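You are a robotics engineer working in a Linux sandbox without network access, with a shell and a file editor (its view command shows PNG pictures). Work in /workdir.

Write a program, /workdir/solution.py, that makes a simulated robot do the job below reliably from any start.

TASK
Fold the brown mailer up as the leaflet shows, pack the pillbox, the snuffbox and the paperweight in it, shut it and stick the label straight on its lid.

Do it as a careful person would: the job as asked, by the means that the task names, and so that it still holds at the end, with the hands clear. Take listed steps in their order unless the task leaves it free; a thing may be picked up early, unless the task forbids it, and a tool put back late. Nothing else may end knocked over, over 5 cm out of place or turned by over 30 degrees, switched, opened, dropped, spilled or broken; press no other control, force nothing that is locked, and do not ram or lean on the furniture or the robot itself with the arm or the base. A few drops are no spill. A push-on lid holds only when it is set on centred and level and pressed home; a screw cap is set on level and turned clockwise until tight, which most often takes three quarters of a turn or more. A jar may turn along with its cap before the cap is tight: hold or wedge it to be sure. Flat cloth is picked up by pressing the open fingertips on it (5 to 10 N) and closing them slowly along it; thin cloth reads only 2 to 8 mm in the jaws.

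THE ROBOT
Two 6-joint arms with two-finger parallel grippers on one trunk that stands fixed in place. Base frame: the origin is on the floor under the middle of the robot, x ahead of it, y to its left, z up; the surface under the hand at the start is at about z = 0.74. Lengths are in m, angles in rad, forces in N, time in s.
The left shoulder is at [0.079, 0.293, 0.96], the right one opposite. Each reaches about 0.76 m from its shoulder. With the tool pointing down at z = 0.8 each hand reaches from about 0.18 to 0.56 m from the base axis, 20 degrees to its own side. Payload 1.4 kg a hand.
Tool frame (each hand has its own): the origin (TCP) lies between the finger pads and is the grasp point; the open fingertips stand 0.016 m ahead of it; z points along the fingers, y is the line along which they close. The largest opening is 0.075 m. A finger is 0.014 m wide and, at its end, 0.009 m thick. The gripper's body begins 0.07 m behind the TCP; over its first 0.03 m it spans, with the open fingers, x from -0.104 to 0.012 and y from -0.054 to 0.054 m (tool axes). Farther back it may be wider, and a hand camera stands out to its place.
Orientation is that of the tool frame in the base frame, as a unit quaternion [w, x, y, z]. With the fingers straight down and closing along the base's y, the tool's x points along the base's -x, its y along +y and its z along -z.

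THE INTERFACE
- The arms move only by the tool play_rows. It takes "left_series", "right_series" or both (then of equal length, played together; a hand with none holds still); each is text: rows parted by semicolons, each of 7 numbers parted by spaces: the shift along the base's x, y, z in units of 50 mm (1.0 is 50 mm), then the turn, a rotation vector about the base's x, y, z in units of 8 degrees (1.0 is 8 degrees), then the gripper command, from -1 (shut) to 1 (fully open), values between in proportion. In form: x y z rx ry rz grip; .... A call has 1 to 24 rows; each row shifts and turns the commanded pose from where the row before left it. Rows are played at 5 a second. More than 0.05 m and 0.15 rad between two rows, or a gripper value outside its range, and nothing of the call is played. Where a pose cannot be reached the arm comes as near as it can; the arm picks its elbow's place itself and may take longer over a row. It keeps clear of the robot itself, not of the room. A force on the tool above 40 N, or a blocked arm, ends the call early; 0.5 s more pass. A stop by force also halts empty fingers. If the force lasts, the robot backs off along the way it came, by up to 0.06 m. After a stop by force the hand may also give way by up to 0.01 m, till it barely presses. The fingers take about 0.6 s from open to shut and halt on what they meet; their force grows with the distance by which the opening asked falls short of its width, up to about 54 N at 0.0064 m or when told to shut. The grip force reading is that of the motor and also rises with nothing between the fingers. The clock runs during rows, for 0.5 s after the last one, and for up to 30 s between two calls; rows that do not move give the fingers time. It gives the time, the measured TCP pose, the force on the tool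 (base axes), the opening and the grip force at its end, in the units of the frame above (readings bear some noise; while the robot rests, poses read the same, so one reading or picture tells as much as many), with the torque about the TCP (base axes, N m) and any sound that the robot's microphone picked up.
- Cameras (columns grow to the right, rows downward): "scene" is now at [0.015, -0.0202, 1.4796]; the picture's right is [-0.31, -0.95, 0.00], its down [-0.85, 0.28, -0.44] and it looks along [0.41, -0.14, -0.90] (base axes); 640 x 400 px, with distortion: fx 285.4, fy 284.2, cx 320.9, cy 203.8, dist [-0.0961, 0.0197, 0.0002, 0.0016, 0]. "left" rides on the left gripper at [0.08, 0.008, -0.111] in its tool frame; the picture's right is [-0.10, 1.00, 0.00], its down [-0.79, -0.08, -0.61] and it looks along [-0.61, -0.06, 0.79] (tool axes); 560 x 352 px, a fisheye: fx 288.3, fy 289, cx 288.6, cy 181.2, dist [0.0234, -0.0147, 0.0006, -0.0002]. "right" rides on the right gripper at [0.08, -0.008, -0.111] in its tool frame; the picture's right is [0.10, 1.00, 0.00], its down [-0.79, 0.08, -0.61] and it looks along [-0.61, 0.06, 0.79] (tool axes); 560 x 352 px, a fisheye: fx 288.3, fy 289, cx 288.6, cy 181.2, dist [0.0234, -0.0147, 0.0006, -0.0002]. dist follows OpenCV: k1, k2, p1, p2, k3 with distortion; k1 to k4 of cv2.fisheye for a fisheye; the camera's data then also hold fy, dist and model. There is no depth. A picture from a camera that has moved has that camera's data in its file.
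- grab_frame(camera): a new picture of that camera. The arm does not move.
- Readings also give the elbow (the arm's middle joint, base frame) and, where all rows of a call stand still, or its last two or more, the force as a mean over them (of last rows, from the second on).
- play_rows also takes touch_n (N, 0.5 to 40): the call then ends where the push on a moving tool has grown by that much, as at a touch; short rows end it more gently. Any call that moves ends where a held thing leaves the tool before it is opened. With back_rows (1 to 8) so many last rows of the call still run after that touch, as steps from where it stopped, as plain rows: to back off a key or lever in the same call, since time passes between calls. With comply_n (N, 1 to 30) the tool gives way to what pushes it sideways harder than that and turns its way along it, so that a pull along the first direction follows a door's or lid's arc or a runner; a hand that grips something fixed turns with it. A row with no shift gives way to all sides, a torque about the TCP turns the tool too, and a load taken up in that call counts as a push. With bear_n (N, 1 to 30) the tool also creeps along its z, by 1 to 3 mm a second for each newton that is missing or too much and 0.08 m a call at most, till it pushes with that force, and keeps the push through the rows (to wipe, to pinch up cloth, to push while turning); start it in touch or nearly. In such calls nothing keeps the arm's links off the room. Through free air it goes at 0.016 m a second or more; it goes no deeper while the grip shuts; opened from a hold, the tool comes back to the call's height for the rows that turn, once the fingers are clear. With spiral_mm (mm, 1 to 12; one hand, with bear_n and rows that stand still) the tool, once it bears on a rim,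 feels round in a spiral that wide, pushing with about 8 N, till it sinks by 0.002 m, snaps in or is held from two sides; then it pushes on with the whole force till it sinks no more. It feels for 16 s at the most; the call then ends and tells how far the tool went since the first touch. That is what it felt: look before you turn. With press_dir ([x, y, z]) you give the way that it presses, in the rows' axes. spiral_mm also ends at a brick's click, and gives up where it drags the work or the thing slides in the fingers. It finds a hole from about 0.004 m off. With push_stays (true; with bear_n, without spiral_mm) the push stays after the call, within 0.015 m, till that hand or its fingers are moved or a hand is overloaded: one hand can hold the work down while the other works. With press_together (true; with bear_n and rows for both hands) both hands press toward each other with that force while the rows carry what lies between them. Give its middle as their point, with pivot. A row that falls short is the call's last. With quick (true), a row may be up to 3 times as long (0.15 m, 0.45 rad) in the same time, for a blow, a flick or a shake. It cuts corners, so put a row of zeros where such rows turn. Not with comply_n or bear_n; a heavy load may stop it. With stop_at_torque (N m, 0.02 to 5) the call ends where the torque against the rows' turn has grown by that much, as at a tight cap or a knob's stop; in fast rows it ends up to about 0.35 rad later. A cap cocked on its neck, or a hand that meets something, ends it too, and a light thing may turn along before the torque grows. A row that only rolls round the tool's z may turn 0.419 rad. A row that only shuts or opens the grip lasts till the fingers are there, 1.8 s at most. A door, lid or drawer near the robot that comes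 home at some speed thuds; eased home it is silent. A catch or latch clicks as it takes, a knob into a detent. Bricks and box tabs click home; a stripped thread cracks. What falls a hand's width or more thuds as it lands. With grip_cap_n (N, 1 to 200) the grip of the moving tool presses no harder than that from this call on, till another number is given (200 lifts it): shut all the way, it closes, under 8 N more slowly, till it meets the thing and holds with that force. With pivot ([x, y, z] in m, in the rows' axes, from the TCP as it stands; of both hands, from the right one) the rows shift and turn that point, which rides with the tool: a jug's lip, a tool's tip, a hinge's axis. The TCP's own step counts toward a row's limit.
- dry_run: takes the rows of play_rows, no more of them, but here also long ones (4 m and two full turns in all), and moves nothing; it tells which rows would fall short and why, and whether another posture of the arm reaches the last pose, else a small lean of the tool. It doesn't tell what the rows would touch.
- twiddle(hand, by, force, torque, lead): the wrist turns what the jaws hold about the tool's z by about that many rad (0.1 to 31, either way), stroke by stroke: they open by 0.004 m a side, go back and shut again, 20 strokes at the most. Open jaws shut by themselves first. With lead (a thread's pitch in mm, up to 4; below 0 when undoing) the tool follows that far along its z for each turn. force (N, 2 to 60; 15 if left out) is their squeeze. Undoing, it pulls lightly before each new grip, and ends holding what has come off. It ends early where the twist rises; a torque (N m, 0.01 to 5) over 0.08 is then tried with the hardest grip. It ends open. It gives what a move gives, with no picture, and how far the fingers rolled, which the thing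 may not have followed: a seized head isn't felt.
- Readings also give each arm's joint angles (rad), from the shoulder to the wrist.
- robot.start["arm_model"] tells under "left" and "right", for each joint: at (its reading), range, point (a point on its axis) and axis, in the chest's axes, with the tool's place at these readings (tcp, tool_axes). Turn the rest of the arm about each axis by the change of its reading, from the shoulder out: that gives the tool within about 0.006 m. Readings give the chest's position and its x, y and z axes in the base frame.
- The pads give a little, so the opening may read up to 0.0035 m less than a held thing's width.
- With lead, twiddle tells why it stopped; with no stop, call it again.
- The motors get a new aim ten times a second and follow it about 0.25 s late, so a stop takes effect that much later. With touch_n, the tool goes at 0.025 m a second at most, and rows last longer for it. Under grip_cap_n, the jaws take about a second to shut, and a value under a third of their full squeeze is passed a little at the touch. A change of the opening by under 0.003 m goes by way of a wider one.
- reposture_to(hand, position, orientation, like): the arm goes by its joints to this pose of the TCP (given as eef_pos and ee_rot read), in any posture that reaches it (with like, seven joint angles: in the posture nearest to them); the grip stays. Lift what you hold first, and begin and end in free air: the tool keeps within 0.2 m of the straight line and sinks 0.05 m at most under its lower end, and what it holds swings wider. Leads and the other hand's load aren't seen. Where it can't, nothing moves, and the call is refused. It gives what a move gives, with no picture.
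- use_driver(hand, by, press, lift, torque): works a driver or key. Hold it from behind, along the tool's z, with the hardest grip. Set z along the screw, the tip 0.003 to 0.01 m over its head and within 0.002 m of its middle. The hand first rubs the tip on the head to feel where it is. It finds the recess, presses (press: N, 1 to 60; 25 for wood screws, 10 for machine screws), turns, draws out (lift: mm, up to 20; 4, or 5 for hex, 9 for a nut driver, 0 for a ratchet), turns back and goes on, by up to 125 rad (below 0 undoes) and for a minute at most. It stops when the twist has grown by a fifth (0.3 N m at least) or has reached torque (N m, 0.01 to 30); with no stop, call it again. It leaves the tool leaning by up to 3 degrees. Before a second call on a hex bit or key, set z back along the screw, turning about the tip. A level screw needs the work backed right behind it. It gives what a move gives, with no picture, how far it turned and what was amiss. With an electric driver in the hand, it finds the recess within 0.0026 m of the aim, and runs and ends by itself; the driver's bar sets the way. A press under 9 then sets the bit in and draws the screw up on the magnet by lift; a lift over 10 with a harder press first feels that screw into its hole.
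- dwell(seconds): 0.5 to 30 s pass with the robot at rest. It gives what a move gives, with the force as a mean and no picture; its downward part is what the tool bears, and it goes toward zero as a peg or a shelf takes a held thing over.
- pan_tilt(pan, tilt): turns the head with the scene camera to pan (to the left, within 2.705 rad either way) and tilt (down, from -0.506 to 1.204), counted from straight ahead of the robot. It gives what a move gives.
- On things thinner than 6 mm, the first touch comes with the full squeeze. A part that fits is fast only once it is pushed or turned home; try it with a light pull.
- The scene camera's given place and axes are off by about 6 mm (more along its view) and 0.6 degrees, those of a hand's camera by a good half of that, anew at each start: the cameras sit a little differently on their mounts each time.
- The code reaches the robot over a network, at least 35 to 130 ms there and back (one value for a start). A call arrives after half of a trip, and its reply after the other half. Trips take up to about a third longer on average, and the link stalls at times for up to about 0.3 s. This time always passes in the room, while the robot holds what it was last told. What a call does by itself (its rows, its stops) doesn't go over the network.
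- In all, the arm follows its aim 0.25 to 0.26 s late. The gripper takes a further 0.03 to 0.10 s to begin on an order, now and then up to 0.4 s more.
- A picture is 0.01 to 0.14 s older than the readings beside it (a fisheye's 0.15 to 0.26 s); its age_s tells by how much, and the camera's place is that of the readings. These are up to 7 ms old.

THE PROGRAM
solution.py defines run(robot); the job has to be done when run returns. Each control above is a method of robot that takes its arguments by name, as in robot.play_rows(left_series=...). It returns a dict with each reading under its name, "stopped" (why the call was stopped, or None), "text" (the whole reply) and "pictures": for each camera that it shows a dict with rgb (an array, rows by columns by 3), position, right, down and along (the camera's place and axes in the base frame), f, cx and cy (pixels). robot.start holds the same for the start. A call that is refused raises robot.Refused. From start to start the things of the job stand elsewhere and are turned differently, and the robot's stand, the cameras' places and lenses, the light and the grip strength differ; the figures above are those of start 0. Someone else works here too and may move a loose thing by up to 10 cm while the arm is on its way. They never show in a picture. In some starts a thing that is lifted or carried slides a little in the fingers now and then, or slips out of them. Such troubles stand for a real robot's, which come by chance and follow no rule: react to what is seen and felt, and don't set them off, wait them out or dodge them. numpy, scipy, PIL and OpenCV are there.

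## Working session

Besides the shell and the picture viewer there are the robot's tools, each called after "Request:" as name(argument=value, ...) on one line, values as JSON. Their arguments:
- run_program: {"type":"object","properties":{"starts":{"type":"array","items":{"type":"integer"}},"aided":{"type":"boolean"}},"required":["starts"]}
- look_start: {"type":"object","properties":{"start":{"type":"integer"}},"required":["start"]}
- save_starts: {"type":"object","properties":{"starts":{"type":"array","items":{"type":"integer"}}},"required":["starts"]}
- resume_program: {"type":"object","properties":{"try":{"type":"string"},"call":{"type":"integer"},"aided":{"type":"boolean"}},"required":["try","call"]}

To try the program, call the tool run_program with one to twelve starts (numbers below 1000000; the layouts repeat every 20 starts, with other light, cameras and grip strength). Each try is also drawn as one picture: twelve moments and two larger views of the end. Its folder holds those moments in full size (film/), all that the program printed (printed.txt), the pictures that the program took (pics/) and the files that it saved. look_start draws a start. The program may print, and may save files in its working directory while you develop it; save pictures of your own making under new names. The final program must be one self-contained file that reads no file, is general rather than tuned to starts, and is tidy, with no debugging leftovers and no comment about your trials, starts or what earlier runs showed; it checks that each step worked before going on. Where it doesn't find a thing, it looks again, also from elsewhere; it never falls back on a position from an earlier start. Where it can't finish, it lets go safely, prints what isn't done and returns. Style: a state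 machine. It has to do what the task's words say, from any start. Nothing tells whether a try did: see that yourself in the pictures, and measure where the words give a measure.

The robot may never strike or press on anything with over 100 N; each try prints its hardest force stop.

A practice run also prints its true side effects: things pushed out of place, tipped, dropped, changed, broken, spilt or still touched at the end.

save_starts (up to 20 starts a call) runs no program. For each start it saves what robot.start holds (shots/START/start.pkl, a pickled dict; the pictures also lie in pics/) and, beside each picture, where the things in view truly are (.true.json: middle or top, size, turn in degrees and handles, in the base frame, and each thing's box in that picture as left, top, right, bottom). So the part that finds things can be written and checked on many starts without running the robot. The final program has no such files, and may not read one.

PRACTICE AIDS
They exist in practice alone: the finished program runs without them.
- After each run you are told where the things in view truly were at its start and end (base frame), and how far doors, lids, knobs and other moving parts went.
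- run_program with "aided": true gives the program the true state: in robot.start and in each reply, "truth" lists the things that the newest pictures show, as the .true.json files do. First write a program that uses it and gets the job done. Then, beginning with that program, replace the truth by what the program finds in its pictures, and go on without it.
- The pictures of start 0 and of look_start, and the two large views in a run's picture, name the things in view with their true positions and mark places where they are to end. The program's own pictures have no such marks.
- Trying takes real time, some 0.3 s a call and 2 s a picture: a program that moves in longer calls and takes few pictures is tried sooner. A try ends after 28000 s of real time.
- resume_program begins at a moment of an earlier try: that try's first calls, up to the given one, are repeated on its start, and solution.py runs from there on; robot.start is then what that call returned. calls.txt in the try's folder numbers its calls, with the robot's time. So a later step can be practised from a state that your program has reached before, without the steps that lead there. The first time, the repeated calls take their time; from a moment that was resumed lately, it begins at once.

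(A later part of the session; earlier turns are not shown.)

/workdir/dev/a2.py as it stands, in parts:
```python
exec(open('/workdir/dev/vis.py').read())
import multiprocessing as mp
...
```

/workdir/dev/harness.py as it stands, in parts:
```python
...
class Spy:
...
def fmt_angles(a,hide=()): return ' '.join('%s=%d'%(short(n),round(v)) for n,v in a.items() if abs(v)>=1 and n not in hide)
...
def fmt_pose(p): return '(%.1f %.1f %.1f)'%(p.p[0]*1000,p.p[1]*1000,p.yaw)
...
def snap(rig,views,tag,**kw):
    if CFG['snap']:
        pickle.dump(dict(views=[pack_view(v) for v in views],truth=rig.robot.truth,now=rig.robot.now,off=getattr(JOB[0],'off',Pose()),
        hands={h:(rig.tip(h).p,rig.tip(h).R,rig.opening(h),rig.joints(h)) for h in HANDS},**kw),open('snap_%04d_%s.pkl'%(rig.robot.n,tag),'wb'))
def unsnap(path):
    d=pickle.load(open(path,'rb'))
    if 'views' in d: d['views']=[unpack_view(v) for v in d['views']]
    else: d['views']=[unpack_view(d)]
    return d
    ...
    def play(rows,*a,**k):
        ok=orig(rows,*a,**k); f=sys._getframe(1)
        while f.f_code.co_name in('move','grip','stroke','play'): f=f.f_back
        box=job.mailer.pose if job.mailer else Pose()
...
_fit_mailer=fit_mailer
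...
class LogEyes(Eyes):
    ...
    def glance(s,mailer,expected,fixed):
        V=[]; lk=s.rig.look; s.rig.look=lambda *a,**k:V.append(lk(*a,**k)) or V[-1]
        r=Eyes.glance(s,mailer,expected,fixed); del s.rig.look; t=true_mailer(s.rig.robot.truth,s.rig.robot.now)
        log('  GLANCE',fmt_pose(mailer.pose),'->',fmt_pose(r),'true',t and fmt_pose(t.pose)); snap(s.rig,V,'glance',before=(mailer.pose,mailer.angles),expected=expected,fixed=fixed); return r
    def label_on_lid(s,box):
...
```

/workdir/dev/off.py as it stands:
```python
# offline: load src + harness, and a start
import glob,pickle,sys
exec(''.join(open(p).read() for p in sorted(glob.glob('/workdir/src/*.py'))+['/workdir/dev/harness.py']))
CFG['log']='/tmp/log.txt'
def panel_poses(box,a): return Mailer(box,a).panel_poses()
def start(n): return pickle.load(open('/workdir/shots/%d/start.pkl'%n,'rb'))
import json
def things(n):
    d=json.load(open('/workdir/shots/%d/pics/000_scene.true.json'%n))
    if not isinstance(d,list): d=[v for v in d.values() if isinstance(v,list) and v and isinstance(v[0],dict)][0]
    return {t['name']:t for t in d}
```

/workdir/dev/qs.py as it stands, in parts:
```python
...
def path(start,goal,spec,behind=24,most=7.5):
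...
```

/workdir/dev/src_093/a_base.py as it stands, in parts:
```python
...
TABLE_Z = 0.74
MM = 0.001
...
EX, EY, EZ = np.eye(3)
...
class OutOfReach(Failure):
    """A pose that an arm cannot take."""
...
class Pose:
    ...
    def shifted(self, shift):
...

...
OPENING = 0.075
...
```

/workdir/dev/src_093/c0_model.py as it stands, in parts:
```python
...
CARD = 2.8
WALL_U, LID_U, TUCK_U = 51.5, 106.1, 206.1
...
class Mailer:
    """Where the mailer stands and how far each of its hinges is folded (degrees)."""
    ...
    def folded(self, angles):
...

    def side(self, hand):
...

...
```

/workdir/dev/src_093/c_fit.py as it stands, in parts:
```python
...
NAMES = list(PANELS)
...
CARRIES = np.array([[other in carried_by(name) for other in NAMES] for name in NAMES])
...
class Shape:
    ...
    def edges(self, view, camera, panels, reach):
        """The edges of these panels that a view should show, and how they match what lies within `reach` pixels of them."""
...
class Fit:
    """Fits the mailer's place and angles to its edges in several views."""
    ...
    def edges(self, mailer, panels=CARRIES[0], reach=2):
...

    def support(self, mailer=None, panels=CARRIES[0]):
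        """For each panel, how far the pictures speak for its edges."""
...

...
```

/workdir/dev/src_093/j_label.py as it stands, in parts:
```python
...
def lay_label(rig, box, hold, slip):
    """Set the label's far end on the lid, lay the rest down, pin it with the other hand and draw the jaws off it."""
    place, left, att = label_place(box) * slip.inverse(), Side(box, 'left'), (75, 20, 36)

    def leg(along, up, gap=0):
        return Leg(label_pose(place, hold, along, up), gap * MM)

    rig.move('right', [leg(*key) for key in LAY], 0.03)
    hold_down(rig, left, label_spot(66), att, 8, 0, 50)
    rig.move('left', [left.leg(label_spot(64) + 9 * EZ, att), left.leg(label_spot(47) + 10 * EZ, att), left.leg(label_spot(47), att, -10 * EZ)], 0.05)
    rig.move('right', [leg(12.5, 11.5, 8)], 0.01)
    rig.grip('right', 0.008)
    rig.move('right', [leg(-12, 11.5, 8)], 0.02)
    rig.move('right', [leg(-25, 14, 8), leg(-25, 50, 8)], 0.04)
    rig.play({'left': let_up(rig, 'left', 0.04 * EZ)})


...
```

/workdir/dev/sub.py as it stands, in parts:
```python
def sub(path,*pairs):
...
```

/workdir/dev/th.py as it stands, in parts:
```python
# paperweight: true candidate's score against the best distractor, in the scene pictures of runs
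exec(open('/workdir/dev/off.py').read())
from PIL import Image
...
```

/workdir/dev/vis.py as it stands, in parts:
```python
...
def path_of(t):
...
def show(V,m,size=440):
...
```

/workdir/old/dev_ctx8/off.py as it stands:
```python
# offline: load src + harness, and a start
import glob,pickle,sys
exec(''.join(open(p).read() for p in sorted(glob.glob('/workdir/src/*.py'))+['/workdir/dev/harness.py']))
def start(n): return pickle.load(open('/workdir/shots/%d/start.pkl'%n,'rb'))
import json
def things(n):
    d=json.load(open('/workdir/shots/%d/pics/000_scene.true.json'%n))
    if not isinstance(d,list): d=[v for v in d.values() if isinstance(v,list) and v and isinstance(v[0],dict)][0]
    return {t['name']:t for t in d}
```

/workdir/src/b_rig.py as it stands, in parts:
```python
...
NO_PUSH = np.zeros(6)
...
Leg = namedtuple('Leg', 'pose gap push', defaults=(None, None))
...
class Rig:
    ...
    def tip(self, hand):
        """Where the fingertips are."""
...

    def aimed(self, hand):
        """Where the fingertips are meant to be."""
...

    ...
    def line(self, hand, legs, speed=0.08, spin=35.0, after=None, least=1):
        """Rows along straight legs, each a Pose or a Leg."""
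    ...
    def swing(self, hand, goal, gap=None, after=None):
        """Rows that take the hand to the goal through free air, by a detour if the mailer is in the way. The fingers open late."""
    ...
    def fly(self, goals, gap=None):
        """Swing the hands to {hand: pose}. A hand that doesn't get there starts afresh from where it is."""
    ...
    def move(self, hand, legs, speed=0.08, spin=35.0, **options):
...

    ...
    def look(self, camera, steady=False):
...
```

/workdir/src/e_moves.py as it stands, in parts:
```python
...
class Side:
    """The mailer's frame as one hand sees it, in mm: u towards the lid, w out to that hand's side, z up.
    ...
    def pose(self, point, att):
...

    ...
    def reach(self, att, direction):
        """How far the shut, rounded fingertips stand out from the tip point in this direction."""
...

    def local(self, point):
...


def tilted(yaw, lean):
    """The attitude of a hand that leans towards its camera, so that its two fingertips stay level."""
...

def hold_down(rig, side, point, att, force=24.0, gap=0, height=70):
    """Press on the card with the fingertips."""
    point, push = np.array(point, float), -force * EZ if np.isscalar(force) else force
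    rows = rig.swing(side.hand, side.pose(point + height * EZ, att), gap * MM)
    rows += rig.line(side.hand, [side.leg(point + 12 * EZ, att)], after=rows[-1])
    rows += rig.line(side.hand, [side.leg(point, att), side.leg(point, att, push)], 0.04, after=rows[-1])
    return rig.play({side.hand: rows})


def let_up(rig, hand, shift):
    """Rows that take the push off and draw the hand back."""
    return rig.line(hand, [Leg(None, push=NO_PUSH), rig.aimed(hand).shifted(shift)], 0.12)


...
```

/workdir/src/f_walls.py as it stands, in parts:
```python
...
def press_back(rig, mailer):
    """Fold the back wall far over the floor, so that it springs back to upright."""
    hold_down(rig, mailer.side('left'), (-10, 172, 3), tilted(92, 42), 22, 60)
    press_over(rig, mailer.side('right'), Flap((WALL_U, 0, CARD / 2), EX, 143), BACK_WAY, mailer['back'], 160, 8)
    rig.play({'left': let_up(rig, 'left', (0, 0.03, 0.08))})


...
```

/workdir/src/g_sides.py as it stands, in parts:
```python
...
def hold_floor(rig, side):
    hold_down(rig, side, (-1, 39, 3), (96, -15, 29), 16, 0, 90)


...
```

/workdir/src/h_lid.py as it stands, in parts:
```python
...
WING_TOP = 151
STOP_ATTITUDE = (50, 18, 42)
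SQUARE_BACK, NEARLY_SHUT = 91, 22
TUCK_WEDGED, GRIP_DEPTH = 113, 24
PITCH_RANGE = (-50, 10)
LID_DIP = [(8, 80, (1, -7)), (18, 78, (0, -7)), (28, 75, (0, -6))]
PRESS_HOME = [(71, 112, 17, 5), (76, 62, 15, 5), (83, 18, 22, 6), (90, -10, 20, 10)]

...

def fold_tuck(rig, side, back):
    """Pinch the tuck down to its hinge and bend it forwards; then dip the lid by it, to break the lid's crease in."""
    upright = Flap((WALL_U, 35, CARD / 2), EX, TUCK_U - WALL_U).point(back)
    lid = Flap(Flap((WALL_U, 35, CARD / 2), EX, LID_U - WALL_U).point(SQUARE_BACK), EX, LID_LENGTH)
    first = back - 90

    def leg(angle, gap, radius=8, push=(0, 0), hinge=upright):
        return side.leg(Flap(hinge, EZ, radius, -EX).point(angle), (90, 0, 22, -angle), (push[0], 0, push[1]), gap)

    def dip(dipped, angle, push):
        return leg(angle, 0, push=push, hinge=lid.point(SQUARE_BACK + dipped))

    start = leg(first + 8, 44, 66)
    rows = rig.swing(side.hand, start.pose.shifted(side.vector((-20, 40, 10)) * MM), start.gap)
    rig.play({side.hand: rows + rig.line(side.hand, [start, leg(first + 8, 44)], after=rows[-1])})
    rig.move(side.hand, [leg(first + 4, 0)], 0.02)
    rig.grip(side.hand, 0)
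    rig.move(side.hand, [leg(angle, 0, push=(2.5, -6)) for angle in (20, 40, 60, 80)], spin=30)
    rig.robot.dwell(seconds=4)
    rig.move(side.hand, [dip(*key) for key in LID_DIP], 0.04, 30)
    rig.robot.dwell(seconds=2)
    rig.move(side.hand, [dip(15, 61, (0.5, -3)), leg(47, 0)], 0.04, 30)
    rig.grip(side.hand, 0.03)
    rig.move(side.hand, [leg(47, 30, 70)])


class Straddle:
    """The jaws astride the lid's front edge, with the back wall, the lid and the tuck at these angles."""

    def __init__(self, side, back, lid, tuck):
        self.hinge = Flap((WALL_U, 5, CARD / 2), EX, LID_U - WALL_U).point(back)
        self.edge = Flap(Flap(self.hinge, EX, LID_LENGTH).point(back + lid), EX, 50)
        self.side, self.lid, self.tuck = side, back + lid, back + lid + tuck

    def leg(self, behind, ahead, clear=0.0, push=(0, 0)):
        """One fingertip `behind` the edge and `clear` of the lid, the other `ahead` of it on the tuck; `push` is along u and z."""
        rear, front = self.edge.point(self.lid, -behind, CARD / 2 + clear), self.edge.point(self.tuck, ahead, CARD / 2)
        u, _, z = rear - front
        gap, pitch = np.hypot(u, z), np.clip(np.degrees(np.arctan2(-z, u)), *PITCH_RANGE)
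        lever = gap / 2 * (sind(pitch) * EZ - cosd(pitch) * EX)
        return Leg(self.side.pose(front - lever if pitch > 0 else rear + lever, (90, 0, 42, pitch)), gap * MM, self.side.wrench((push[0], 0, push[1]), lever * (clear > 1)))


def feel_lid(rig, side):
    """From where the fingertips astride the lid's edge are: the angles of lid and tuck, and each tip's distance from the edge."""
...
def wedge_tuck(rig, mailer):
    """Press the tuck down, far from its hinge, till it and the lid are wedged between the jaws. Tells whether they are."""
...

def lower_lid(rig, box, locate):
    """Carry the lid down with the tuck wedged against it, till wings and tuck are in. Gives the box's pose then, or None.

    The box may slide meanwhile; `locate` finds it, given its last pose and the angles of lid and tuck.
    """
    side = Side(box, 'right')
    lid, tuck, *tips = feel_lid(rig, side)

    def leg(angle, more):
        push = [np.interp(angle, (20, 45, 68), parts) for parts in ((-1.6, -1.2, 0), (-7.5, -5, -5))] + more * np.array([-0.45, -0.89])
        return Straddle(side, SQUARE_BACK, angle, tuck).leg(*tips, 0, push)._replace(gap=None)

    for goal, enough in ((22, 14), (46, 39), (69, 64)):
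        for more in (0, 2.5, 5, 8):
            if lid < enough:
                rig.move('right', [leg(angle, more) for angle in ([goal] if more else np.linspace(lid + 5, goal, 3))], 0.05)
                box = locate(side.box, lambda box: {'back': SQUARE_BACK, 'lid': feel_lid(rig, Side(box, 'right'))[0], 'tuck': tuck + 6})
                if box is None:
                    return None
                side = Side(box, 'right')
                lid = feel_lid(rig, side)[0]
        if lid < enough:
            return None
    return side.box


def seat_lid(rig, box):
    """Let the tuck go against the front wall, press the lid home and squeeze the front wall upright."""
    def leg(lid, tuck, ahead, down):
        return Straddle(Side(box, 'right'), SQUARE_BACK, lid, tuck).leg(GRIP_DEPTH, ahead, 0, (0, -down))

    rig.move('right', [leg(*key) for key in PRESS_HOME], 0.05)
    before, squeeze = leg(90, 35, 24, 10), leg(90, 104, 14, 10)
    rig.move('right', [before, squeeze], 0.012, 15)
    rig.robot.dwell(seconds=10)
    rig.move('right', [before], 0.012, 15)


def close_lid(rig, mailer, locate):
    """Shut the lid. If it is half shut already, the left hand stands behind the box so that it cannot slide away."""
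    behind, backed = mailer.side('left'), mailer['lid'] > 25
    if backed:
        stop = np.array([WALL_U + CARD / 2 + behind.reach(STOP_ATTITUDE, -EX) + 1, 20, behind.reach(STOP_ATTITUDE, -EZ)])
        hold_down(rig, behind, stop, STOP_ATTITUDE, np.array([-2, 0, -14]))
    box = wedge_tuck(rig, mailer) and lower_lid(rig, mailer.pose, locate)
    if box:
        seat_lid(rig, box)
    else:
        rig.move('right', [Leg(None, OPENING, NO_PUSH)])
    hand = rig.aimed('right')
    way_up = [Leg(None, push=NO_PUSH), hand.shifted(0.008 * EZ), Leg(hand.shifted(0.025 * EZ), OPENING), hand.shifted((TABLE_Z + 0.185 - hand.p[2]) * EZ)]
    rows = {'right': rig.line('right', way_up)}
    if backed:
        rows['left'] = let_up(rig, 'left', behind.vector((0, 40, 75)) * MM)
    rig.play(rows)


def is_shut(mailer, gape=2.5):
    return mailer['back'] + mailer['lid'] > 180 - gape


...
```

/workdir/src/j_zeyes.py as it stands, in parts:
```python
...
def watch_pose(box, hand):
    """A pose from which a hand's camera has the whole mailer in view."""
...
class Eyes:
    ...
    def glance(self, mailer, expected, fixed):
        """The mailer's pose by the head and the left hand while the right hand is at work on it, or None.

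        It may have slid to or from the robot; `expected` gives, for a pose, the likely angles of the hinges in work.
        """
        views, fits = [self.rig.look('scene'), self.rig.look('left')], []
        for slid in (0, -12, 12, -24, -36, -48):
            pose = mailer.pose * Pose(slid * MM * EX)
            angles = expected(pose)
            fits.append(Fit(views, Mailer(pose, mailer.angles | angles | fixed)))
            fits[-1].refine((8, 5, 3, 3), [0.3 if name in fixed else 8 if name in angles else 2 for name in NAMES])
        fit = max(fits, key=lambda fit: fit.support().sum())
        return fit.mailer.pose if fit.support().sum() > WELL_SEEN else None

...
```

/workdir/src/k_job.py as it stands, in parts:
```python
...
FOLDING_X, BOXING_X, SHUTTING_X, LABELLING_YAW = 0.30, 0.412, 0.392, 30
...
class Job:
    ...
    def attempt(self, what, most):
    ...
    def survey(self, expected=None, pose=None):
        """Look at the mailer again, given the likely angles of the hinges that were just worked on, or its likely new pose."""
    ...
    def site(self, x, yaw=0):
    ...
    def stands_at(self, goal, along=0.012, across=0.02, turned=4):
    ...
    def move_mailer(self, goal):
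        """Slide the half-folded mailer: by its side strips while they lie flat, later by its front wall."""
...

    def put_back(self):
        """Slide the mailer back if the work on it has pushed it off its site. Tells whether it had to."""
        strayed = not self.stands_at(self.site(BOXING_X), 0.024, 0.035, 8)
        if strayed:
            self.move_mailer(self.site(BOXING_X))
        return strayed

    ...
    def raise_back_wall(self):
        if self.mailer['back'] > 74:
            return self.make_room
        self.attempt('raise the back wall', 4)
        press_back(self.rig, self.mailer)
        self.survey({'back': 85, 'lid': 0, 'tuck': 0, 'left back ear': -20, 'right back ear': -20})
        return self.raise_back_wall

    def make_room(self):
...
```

View /workdir/v/geo.png

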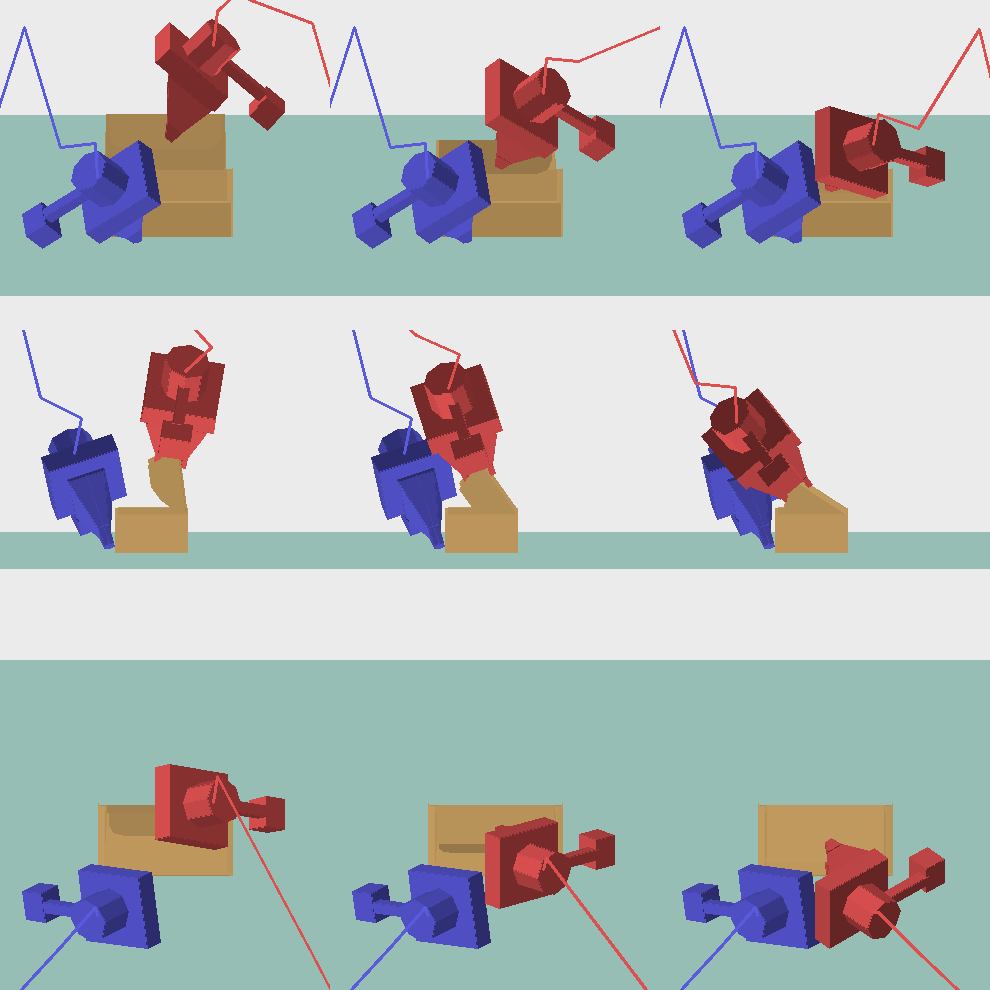

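```bash
cd /workdir; cp -r src dev/src_094; cat > /tmp/e.py <<'EOF'
import sys; sys.path.insert(0,'/workdir/dev')
from sub import sub
import re
s=open('src/h_lid.py').read(); old=open('dev/src_093/h_lid.py').read()
def between(t,a,b): i=t.index(a); return t[i:t.index(b,i)]
s=s.replace(between(s,'def fold_tuck','class Straddle'),between(old,'def fold_tuck','class Straddle'))
s=s.replace("LID_DIP = [(8, 80, (1, -7)), (18, 78, (0, -7)), (28, 75, (0, -6))]\n","")
s=s.replace("STOP_ATTITUDE = (50, 18, 42)\n","STOPS = {'front': (-1, 48, (90, -22, 37)), 'back': (1, 20, (50, 18, 42))}\n")
s=s.replace(between(s,'def lower_lid','def seat_lid'),'''def lower_lid(rig, box, wedge, goal, enough):
    """Carry the lid down with the tuck wedged against it, harder if need be. Tells whether it came far enough."""
    side, (tuck, *tips) = Side(box, 'right'), wedge

    def leg(angle, more):
        push = [np.interp(angle, (20, 45, 68), parts) for parts in ((-1.6, -1.2, 0), (-7.5, -5, -5))] + more * np.array([-0.45, -0.89])
        return Straddle(side, SQUARE_BACK, angle, tuck).leg(*tips, 0, push)._replace(gap=None)

    for more in (0, 2.5, 5, 8):
        lid = feel_lid(rig, side)[0]
        if lid >= enough:
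            return True
        rig.move('right', [leg(angle, more) for angle in ([goal] if more else np.linspace(lid + 5, goal, 3))], 0.05)
    return feel_lid(rig, side)[0] >= enough


''')
s=s.replace(between(s,'def close_lid','def is_shut'),'''def stand_stop(rig, side, wall):
    """Press the fingertips on the table at the foot of the front or back wall, so that the box cannot slide that way."""
    way, w, att = STOPS[wall]
    foot = np.array([way * (WALL_U + CARD / 2 + side.reach(att, -way * EX) + 0.5), w, side.reach(att, -EZ)])
    hold_down(rig, side, foot, att, np.array([-2 * way, 0, -14]), above=(20 * way, 20, 60), near=(12 * way, 0, 8))


def close_lid(rig, mailer, locate):
    """Shut the lid with the right hand, while the left one first keeps the box from sliding and then watches it.

    `locate` finds the box, given its last pose and, for any pose, the angles that the hinges then seem to have.
    """
    def angles(box):
        return {'back': SQUARE_BACK, 'lid': feel_lid(rig, Side(box, 'right'))[0], 'tuck': wedge[0] + 6}

    stand_stop(rig, mailer.side('left'), 'back' if mailer['lid'] > 25 else 'front')
    wedged, wedge = wedge_tuck(rig, mailer), feel_lid(rig, mailer.side('right'))[1:]
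    half_shut = wedged and all(lower_lid(rig, mailer.pose, wedge, *stage) for stage in ((22, 14), (46, 39)))
    rig.play({'left': let_up(rig, 'left', -0.08 * rig.aimed('left').R[:, 2])})
    box = half_shut and locate(mailer.pose, angles)
    if box and lower_lid(rig, box, wedge, 69, 64):
        seat_lid(rig, locate(box, angles) or box)
    else:
        rig.move('right', [Leg(None, OPENING, NO_PUSH)])
    hand = rig.aimed('right')
    way_up = [hand.shifted(0.008 * EZ), Leg(hand.shifted(0.025 * EZ), OPENING), hand.shifted((TABLE_Z + 0.185 - hand.p[2]) * EZ)]
    rig.move('right', [Leg(None, push=NO_PUSH)] + way_up)


''')
open('src/h_lid.py','w').write(s)
s=open('src/e_moves.py').read()
s=s.replace(between(s,'def hold_down','def let_up'),'''def hold_down(rig, side, point, att, force, gap=0, above=(0, 0, 70), near=(0, 0, 12)):
    """Press on the card with the fingertips, less hard if the arm cannot. `above` and `near` are stops on the way in."""
    point, push = np.array(point, float), -force * EZ if np.isscalar(force) else force
    rows = rig.swing(side.hand, side.pose(point + above, att), gap * MM)
    rows += rig.line(side.hand, [side.leg(point + near, att)], after=rows[-1])
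    for share in (1, 0.8, 0.65):
        legs = [side.leg(point, att), side.leg(point, att, share * push)]
        if rig.play({side.hand: rows + rig.line(side.hand, legs, 0.04, after=rows[-1] if rows else None)}):
            return
        if np.linalg.norm(side.local(rig.tip(side.hand).p) - point) > 20:
            break
        rows = []
    raise OutOfReach(f'the {side.hand} hand cannot hold the mailer down')


''')
open('src/e_moves.py','w').write(s)
sub('src/g_sides.py',("16, 0, 90)","16, above=(0, 0, 90))"))
sub('src/j_label.py',("att, 8, 0, 50)","att, 8, above=(0, 0, 50))"))
sub('src/f_walls.py',("tilted(92, 42), 22, 60)","tilted(97, 42), 22, 60)"))
sub('src/j_zeyes.py',("""        views, fits = [self.rig.look('scene'), self.rig.look('left')], []
        for slid in (0, -12, 12, -24, -36, -48):""","""        self.rig.fly({'left': watch_pose(mailer.pose, 'left')}, OPENING)
        views, fits = [self.rig.look('scene'), self.rig.look('left', steady=True)], []
        for slid in (0, -12, 12, -24, 24):"""))
sub('src/k_job.py',("""            return self.make_room
        self.attempt('raise the back wall', 4)
        press_back(self.rig, self.mailer)
        self.survey({'back': 85, 'lid': 0, 'tuck': 0, 'left back ear': -20, 'right back ear': -20})
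""","""            return self.make_room
        if not self.put_back(FOLDING_X + 0.004):
            self.attempt('raise the back wall', 4)
            press_back(self.rig, self.mailer)
            self.survey({'back': 85, 'lid': 0, 'tuck': 0, 'left back ear': -20, 'right back ear': -20})
"""),("def put_back(self):","def put_back(self, x=BOXING_X):"),("self.stands_at(self.site(BOXING_X), 0.024, 0.035, 8)","self.stands_at(self.site(x), 0.024, 0.035, 8)"),
("""        if strayed:
            self.move_mailer(self.site(BOXING_X))""","""        if strayed:
            self.move_mailer(self.site(x))"""))
sub('dev/harness.py',("""fmt_pose(mailer.pose),'->',fmt_pose(r),'true',t and fmt_pose(t.pose)); snap(s.rig,V,'glance',before=(mailer.pose,mailer.angles),expected=expected,fixed=fixed); return r""",
"""fmt_pose(mailer.pose),'->',r and fmt_pose(r),'true',t and fmt_pose(t.pose)); snap(s.rig,V,'glance',before=(mailer.pose,mailer.angles),expected=expected(r or mailer.pose),fixed=fixed); return r"""))
EOF
python3 /tmp/e.py; cat src/j_label.py | sed -n 70,102p; cat src/c_fit.py
```

```text
def label_spot(along, aside=0):
    """A point over the label's place, in the left side's terms."""
    return LABEL_PLACE + (along - LABEL_LENGTH / 2, aside, 1)


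def lay_label(rig, box, hold, slip):
    """Set the label's far end on the lid, lay the rest down, pin it with the other hand and draw the jaws off it."""
    place, left, att = label_place(box) * slip.inverse(), Side(box, 'left'), (75, 20, 36)

    def leg(along, up, gap=0):
        return Leg(label_pose(place, hold, along, up), gap * MM)

    rig.move('right', [leg(*key) for key in LAY], 0.03)
    hold_down(rig, left, label_spot(66), att, 8, above=(0, 0, 50))
    rig.move('left', [left.leg(label_spot(64) + 9 * EZ, att), left.leg(label_spot(47) + 10 * EZ, att), left.leg(label_spot(47), att, -10 * EZ)], 0.05)
    rig.move('right', [leg(12.5, 11.5, 8)], 0.01)
    rig.grip('right', 0.008)
    rig.move('right', [leg(-12, 11.5, 8)], 0.02)
    rig.move('right', [leg(-25, 14, 8), leg(-25, 50, 8)], 0.04)
    rig.play({'left': let_up(rig, 'left', 0.04 * EZ)})


def press_label(rig, box):
    """Dab the whole label down, from the part that sticks towards its ends."""
    left, att, legs = Side(box, 'left'), tilted(20, 12), []
    for gap, stops in ((3, (42, 30, 18, 6, 56, 69)), (29, (69, 56, 43, 30, 18, 6))):
        for along in stops:
            over = left.leg(label_spot(along) + 9 * EZ, att, gap=gap)
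            legs += [over, left.leg(label_spot(along), att, -8 * EZ), over]
    rows = rig.swing('left', legs[0].pose.shifted(0.04 * EZ), legs[0].gap)
    rig.play({'left': rows + rig.line('left', legs + [legs[-1].pose.shifted(0.06 * EZ)], 0.04, after=rows[-1])})


# ------------------------------------------------- the mailer in pictures

NAMES = list(PANELS)
CORNERS = np.array([panel.outline[np.minimum(np.arange(8), len(panel.outline) - 1)] for panel in PANELS.values()])
FOLD_RANGE = {'front': (-4, 130), 'back': (-4, 160), 'lid': (-25, 96), 'tuck': (-54, 130), 'ear': (-50, 110),
              'wing': (-50, 98), 'outer': (0, 96), 'inner': (-100, 130)}
WELL_SEEN = 120
CAMERA_DOUBT = np.repeat([0.001, 0.003], 3)


def carried_by(name):
    """This panel and all that hang on it."""
    return [name] + [other for child, panel in PANELS.items() if panel.parent == name for other in carried_by(child)]


def edge_samples():
    """Points along all panels' edges in the flat blank: each one's panel, and its place, tangent and outward direction."""
    owners, samples = [], []
    for k, panel in enumerate(PANELS.values()):
        for a, b in zip(panel.outline, np.roll(panel.outline, -1, axis=0)):
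            count, outward = round(np.linalg.norm(b - a) / 0.007), unit(np.cross(b - a, EZ))
            outward *= np.sign(outward @ (a - panel.outline.mean(axis=0)))
            owners += [k] * count
            samples += [(a + (b - a) * (n + 0.5) / count, unit(b - a), outward, EZ) for n in range(count)]
    return np.array(owners), np.array(samples)


CARRIES = np.array([[other in carried_by(name) for other in NAMES] for name in NAMES])
EDGE_OWNERS, EDGE_SAMPLES = edge_samples()

Edges = namedtuple('Edges', 'owners points across scale miss fit support')


def dot(a, b):
    return (a * b).sum(axis=-1)


class Shape:
    """A mailer's panels where they stand."""

    def __init__(self, mailer):
        poses = mailer.panel_poses().values()
        self.axes, self.origins = np.array([pose.R.T for pose in poses]), np.array([pose.p for pose in poses])
        self.corners = CORNERS @ self.axes + self.origins[:, None]

    def points(self):
        """Points along all panels' edges, and some between these."""
        edges = (EDGE_SAMPLES[:, :1] @ self.axes[EDGE_OWNERS])[:, 0] + self.origins[EDGE_OWNERS]
        return np.vstack([edges, (edges + self.corners[EDGE_OWNERS, :4].mean(axis=1))[::3] / 2])

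    def depths(self, eye, rays):
        """How far each ray from the eye goes before it meets a panel."""
        spokes, normals = self.corners - eye, self.axes[:, 2]
        sides = (rays @ np.cross(spokes, np.roll(spokes, -1, axis=1)).reshape(-1, 3).T).reshape(len(rays), -1, 8)
        depths = dot(spokes[:, 0], normals) / (rays @ normals.T + 1e-12)
        return np.where((sides.min(axis=2) * sides.max(axis=2) >= -1e-14) & (depths > 0), depths, np.inf).min(axis=1)

    def edges(self, view, camera, panels, reach):
        """The edges of these panels that a view should show, and how they match what lies within `reach` pixels of them."""
        chosen = panels[EDGE_OWNERS]
        owners = EDGE_OWNERS[chosen]
        points, tangents, outward, normals = (EDGE_SAMPLES[chosen] @ self.axes[owners]).transpose(1, 0, 2)
        points = points + self.origins[owners]
        distance = np.linalg.norm(points - camera.p, axis=1)
        across = np.cross(tangents, points - camera.p)
        length, across = np.linalg.norm(across, axis=1) / distance, unit(across * np.sign(dot(across, outward) + 1e-12)[:, None])
        points += CARD / 2 * MM * normals * np.sign(dot(normals, across))[:, None]
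        beyond = self.depths(camera.p, unit(points + 1.5 * MM * across - camera.p)) - distance
        seen = (beyond > 5 * MM) & (dot(across, outward) > 0.1)
        pixels, shifted = view.project(np.stack([points[seen], points[seen] + MM * across[seen]]), camera)
        scale = np.linalg.norm(shifted - pixels, axis=1)
        miss, fit, support = match_edges(view, pixels, (shifted - pixels) / scale[:, None], np.isinf(beyond[seen]), reach)
        return Edges(owners[seen], points[seen], across[seen], scale / MM, miss, fit * length[seen], support * length[seen])


def match_edges(view, pixels, normals, outline, reach):
    """For each edge point: the offset of the best match, how clear that is, and how far the picture speaks for an edge here."""
    if not len(pixels):
        return np.zeros((3, 0))
    offsets = np.arange(-reach - 2, reach + 2.1, 0.5)
    spots = (pixels[:, None] + offsets[:, None] * normals[:, None]).astype(np.float32)
    tint, shade, kind, hidden = cv2.remap(view.layers, spots, None, cv2.INTER_LINEAR, borderValue=(0, 0, 0, 1)).transpose(2, 0, 1)
    step = np.hypot((tint[:, 2:-6] - tint[:, 6:-2]) / 0.06, (shade[:, 2:-6] - shade[:, 6:-2]) / 0.2)
    inside, outside, clear = kind[:, :-8], kind[:, 8:], 1 - np.maximum(hidden[:, :-8], hidden[:, 8:])
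    likely = np.where(outline[:, None], 1 - 0.6 * outside.clip(0), 1 + outside.clip(None, 0))
    fit = step / (step + 0.6) * inside.clip(0) * likely * clear * (1 - 0.4 * (offsets[4:-4] / reach) ** 2)
    best, middle = fit.argmax(axis=1), len(offsets) // 2
    against = 0.3 - 0.5 * kind[:, 0].clip(None, 0) + 0.2 * outline * kind[:, -1].clip(0)
    return offsets[4:-4][best], fit.max(axis=1), fit.max(axis=1) - against * (1 - hidden[:, middle - 4:middle + 5].max(axis=1))


class Fit:
    """Fits the mailer's place and angles to its edges in several views."""

    def __init__(self, views, mailer, expected=None):
        self.views, self.mailer, self.guess, self.expected = views, mailer, dict(mailer.angles), expected
        self.slips = np.zeros((len(views), 6))

    def edges(self, mailer, panels=CARRIES[0], reach=2):
        shape = Shape(mailer)
        return [shape.edges(view, view.pose.nudged(slip), panels, reach) for view, slip in zip(self.views, self.slips)]

    def support(self, mailer=None, panels=CARRIES[0]):
        """For each panel, how far the pictures speak for its edges."""
        return sum(np.bincount(edges.owners, edges.support, len(NAMES)) for edges in self.edges(mailer or self.mailer, panels))

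    def refine(self, reaches, give):
        """Least squares steps; each hinge may leave its guessed angle by about `give` degrees."""
        count = len(NAMES) - 1
        doubt = np.r_[0.05, 0.05, 0.3, np.radians(np.broadcast_to(give, len(NAMES))[1:]), np.tile(CAMERA_DOUBT, len(self.views))]
        for reach in reaches:
            mailer, shape, rows, misses = self.mailer, Shape(self.mailer), [], []
            hinges, axes = (np.array([[getattr(panel, part)] for panel in PANELS.values()]) @ shape.axes for part in ('hinge', 'axis'))
            hinges = hinges + shape.origins[:, None]
            for k, (view, edges) in enumerate(zip(self.views, self.edges(mailer, reach=reach))):
                moments = np.cross(edges.points, edges.across)
                folds = (moments @ axes[:, 0].T + edges.across @ np.cross(hinges, axes)[:, 0].T) * CARRIES.T[edges.owners]
                slips = np.zeros((len(moments), len(self.views), 6))
                slips[:, k] = -np.c_[edges.across, moments - np.cross(view.pose.p, edges.across)]
                turns = moments[:, 2] - np.cross(mailer.pose.p, edges.across)[:, 2]
                rows.append(np.c_[edges.across[:, :2], turns, folds[:, 1:], slips.reshape(len(slips), -1)] * edges.scale[:, None])
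                misses.append((edges.miss, (edges.fit - 0.15).clip(0)))
            J, (miss, weight) = np.vstack(rows), np.hstack(misses)
            offset = np.r_[0, 0, 0, np.radians([mailer[name] - self.guess[name] for name in NAMES[1:]]), self.slips.ravel()]
            step = np.zeros(len(doubt))
            for width in (reach, reach / 2, reach / 4):
                robust = J.T * (weight / (1 + ((miss - J @ step) / width) ** 2) / (1 + reach / 2))
                step = np.linalg.solve(robust @ J + np.diag(doubt ** -2), robust @ miss - offset / doubt ** 2)
            angles = {name: mailer[name] + turned for name, turned in zip(NAMES[1:], np.degrees(step[3:]))}
            self.mailer = Mailer(mailer.pose.nudged(np.r_[step[:2], 0, 0, 0, step[2]]), angles)
            self.slips += step[3 + count:].reshape(-1, 6)

    def scan(self, name, loose):
        """Try all angles of one hinge. Of the panels that it carries, those on loose hinges can only speak for an angle."""
        panels, span = CARRIES[NAMES.index(name)], FOLD_RANGE[name.split()[-1]]
        unsure = np.isin(NAMES, [other for child in carried_by(name)[1:] if child in loose for other in carried_by(child)])

        def score(angle):
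            support = self.support(self.mailer.folded({name: angle}), panels)
            return support[~unsure | (support > 0)].sum() - min(0.08 * abs(angle - self.expected[name]), 4)

        stride = 3.0 if panels[NAMES.index('lid')] else 6.0
        best = max([self.mailer[name], *np.arange(*span, stride)], key=score)
        best = max(best + stride * np.array([0, -0.33, 0.33]), key=score)
        self.mailer, self.guess[name] = self.mailer.folded({name: best}), best

    def settle(self, loose, fixed, give):
        """Scan the loose hinges and those that the pictures speak against, till none of them moves."""
        for _ in range(3):
            old = self.mailer
            loose = (loose | {name for name, support in zip(NAMES, self.support()) if support < -4}) - set(fixed)
            for name in NAMES:
                if name in loose and FOLD_RANGE.get(name.split()[-1]):
                    self.scan(name, loose)
            self.refine((4, 3, 2), give)
            moved = [name for name in NAMES if abs(self.mailer[name] - old[name]) > 8]
            if not moved:
                break
            loose = {other for name in moved for other in carried_by(name) + [PANELS[name].parent]}


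def search_mailer(view, mailer, reach, yaws):
    """The level pose near the mailer's at which its outline fits the picture best, and how well."""
    cell, half, around = 0.003, 0.36, mailer.pose.p
    size = int(2 * half / cell)
    ticks = np.arange(-reach - half, reach + half, cell)
    grid = np.stack([*np.meshgrid(around[0] + ticks, around[1] + ticks), np.full((len(ticks),) * 2, TABLE_Z)], -1)
    evidence = view.sample(view.layers[..., 2], view.project(grid))
    best = (-np.inf, None)
    for yaw in yaws:
        rays = Shape(Mailer(Pose.level(*around[:2], yaw), mailer.angles)).corners - view.pose.p
        shadows = (view.pose.p - around + rays * (TABLE_Z - view.pose.p[2]) / rays[..., 2:])[..., :2]
        shape = np.zeros((size, size), np.uint8)
        for corners in np.round((shadows + half) / cell * 8).astype(np.int32):
            cv2.fillConvexPoly(shape, corners, 1, shift=3)
        rim = cv2.dilate(shape, np.ones((17, 17), np.uint8))
        scores = cv2.matchTemplate(evidence, 2.0 * shape.astype(np.float32) - rim, cv2.TM_CCORR) / rim.sum()
        _, score, _, (column, row) = cv2.minMaxLoc(scores)
        if score > best[0]:
            best = score, Pose.level(around[0] - reach + column * cell, around[1] - reach + row * cell, yaw)
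    return best[1], best[0]


def lid_gape(views, box):
    """By how many degrees a lid that is nearly shut stands open: the hands' views show a dark gap along its near edges."""
    gapes, shifts, along, across = np.meshgrid(np.arange(-3, 24), np.arange(-3, 3.1, 0.5), np.arange(15, 96, 4), (-1.3, 1.3), indexing='ij')
    points = np.stack([WALL_U - along * cosd(gapes), WING_V + shifts + across, LID_HEIGHT + CARD / 2 + along * sind(gapes)], axis=-1) * MM
    contrast = 0
    for view in views:
        shade = view.sample(view.layers[..., 1], view.project(box.apply(points * (1, SIDE[view.name], 1))))
        contrast += np.tanh(2 * (shade[..., 0] - shade[..., 1])).mean(axis=2).max(axis=1)
    return gapes[contrast.argmax(), 0, 0, 0]


def fit_mailer(views, before, expected, fixed):
    """The mailer as the views show it, and how well they do; the first view is from above.

    `expected` gives likely angles of the hinges that were worked on since it was seen before, `fixed` those that can't have moved.
    """
    give = np.array([0.3 if name in fixed else 12 if name in expected else 3 for name in NAMES])
    guess = before.folded(expected | fixed)
    starts = [guess]
    for mailer in (guess, before.folded(fixed))[:1 + bool(expected)]:
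        for reach, yaws in ((0.13, np.arange(-40, 41, 5)), (0.02, np.arange(-4, 5, 2))):
            mailer = Mailer(search_mailer(views[0], mailer, reach, mailer.pose.yaw + yaws)[0], mailer.angles)
        starts.append(mailer)
    fits, best = [Fit(views, start, guess.angles) for start in starts], (None, -np.inf)
    for fit in fits:
        fit.refine((12, 8, 5, 3), give)
    for fit in sorted(fits, key=lambda fit: -fit.support().sum()) + [Fit(views, guess, guess.angles)]:
        fit.settle(set(expected), fixed, give)
        best = max(best, (fit.mailer, fit.support().sum()), key=lambda found: found[1])
        if best[1] > WELL_SEEN:
            break
    return best
```

```bash
cd /workdir; cat dev/vis.py | head -50; grep -h "SEEN" runs/094_*/log.txt | grep -E "[a-z]+ -?[0-9]+/-?[0-9]+" | sed -E 's/.*err\([^)]*\)//' | tr -s ' ' | sort | uniq -c | sort -rn | head -40; ls runs/094_start123/ | grep snap | tail -4;  ls runs/094_start127/ | grep snap | tail -3
```

```text
exec(open('/workdir/dev/off.py').read())
from PIL import Image
def truth_of(d):
    m=true_mailer(d['truth'],d['now']) or Mailer(d['before'][0],true_angles(d['truth']))
    return m
def overlay(v,m,pose=None,scale=2,box=None,colour=(0,255,255),img=None):
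    im=cv2.resize(v.rgb,None,fx=scale,fy=scale,interpolation=cv2.INTER_CUBIC) if img is None else img
    allp=[]
    for n,P in m.panel_poses().items():
        o=PANELS[n].outline; o=np.vstack([a+(b-a)*t for a,b in zip(o,np.roll(o,-1,0)) for t in np.arange(0,1,.1)])
        px=(v.project(P.apply(o),pose)+.5)*scale-.5; allp.append(px)
        for p in px: cv2.circle(im,tuple(np.round(p).astype(int)),0,colour,-1)
    return im,np.vstack(allp)
def crop(im,px,w,h):
    c=((px.min(0)+px.max(0))/2).astype(int); x=int(np.clip(c[0]-w//2,0,im.shape[1]-w)); y=int(np.clip(c[1]-h//2,0,im.shape[0]-h))
    return im[y:y+h,x:x+w]
def path_of(t):
    r,c=t.split(':'); a,b=r.split('/'); return glob.glob('/workdir/runs/%s_start%s/snap_%s_*.pkl'%(a,b,c))[0]
def show(V,m,size=440):
    fit=Fit(V,m); out=[]
    for v,e,sc in zip(V,fit.edges(m),(2.5,1.25,1.25)):
        im=cv2.resize(v.rgb,None,fx=sc,fy=sc,interpolation=cv2.INTER_CUBIC); px=(v.project(e.points)+.5)*sc-.5
        for p,s in zip(px,e.support): cv2.circle(im,tuple(np.round(p).astype(int)),1,(0,255,0) if s>0.1 else (255,0,0) if s<-0.1 else (255,255,0),-1)
        out.append(crop(im,px,size+60,size))
    return np.hstack(out)
      2  lid -2/0
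      1  tuck 143/42
      1  tuck 131/44
      1  tuck 130/44
      1  tuck 121/39
      1  tuck 112/41
      1  tuck 109/36
      1  tuck 108/38
      1  tuck 108/35
      1  lid -1/2
snap_0417_survey.pkl
snap_0431_survey.pkl
snap_0446_survey.pkl
snap_0451_glance.pkl
snap_0456_survey.pkl
snap_0471_survey.pkl
snap_0476_glance.pkl
```

```bash
cd /workdir; cat > /tmp/v.py <<'EOF'
exec(open('/workdir/dev/vis.py').read())
d=unsnap(path_of('094/123:0446')); V=d['views']; before=Mailer(*d['before'])
m,q=_fit_mailer(V,before,d['expected'],d['fixed']); print(q,fmt_angles(m.angles)); print(d['expected'])
fit=Fit(V,m); pan=CARRIES[NAMES.index('tuck')]
for a in range(20,135,5):
    print(a,[round(e.support.sum(),1) for e in fit.edges(m.folded({'tuck':a}),pan)],[len(e.support) for e in fit.edges(m.folded({'tuck':a}),pan)])
Image.fromarray(np.vstack([show(V,m),show(V,m.folded({'tuck':37}))])).save('/workdir/v/a.png')
EOF
python3 /tmp/v.py
```

```text
350.8288352801776 F=89 B=90 lid=10 tuck=109 LFe=90 LBe=90 Lw=85 Lo=90 Lt=84 Li=96 RFe=90 RBe=90 Rw=86 Ro=90 Rt=84 Ri=96
{'tuck': 50, 'lid': np.float64(3.5052488739406025)}
20 [np.float64(-0.8), np.float64(-11.3), np.float64(-8.3)] [16, 49, 40]
25 [np.float64(0.0), np.float64(-11.0), np.float64(-7.8)] [0, 49, 40]
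30 [np.float64(0.2), np.float64(-10.0), np.float64(-7.0)] [12, 48, 39]
35 [np.float64(19.6), np.float64(-0.3), np.float64(2.4)] [57, 6, 34]
40 [np.float64(17.9), np.float64(0.0), np.float64(0.0)] [57, 0, 2]
45 [np.float64(13.0), np.float64(5.8), np.float64(0.0)] [57, 51, 2]
50 [np.float64(12.1), np.float64(4.9), np.float64(3.2)] [57, 57, 57]
55 [np.float64(12.6), np.float64(4.6), np.float64(2.9)] [55, 57, 57]
60 [np.float64(13.8), np.float64(5.0), np.float64(2.5)] [55, 57, 57]
65 [np.float64(16.1), np.float64(4.7), np.float64(1.9)] [57, 57, 57]
70 [np.float64(18.3), np.float64(4.6), np.float64(0.5)] [57, 57, 57]
75 [np.float64(19.7), np.float64(4.7), np.float64(0.0)] [57, 57, 57]
80 [np.float64(18.3), np.float64(4.2), np.float64(0.2)] [57, 57, 57]
85 [np.float64(17.6), np.float64(4.8), np.float64(0.3)] [57, 57, 57]
90 [np.float64(17.8), np.float64(5.0), np.float64(0.5)] [57, 57, 57]
95 [np.float64(18.5), np.float64(6.2), np.float64(0.3)] [57, 57, 57]
100 [np.float64(19.0), np.float64(7.2), np.float64(2.1)] [57, 57, 57]
105 [np.float64(19.5), np.float64(7.8), np.float64(2.9)] [57, 57, 57]
110 [np.float64(19.6), np.float64(8.5), np.float64(2.6)] [57, 57, 57]
115 [np.float64(19.5), np.float64(8.5), np.float64(2.8)] [57, 57, 57]
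120 [np.float64(19.1), np.float64(8.3), np.float64(2.9)] [57, 57, 56]
125 [np.float64(18.6), np.float64(8.1), np.float64(2.4)] [57, 55, 55]
130 [np.float64(18.1), np.float64(8.4), np.float64(2.5)] [57, 54, 55]
```

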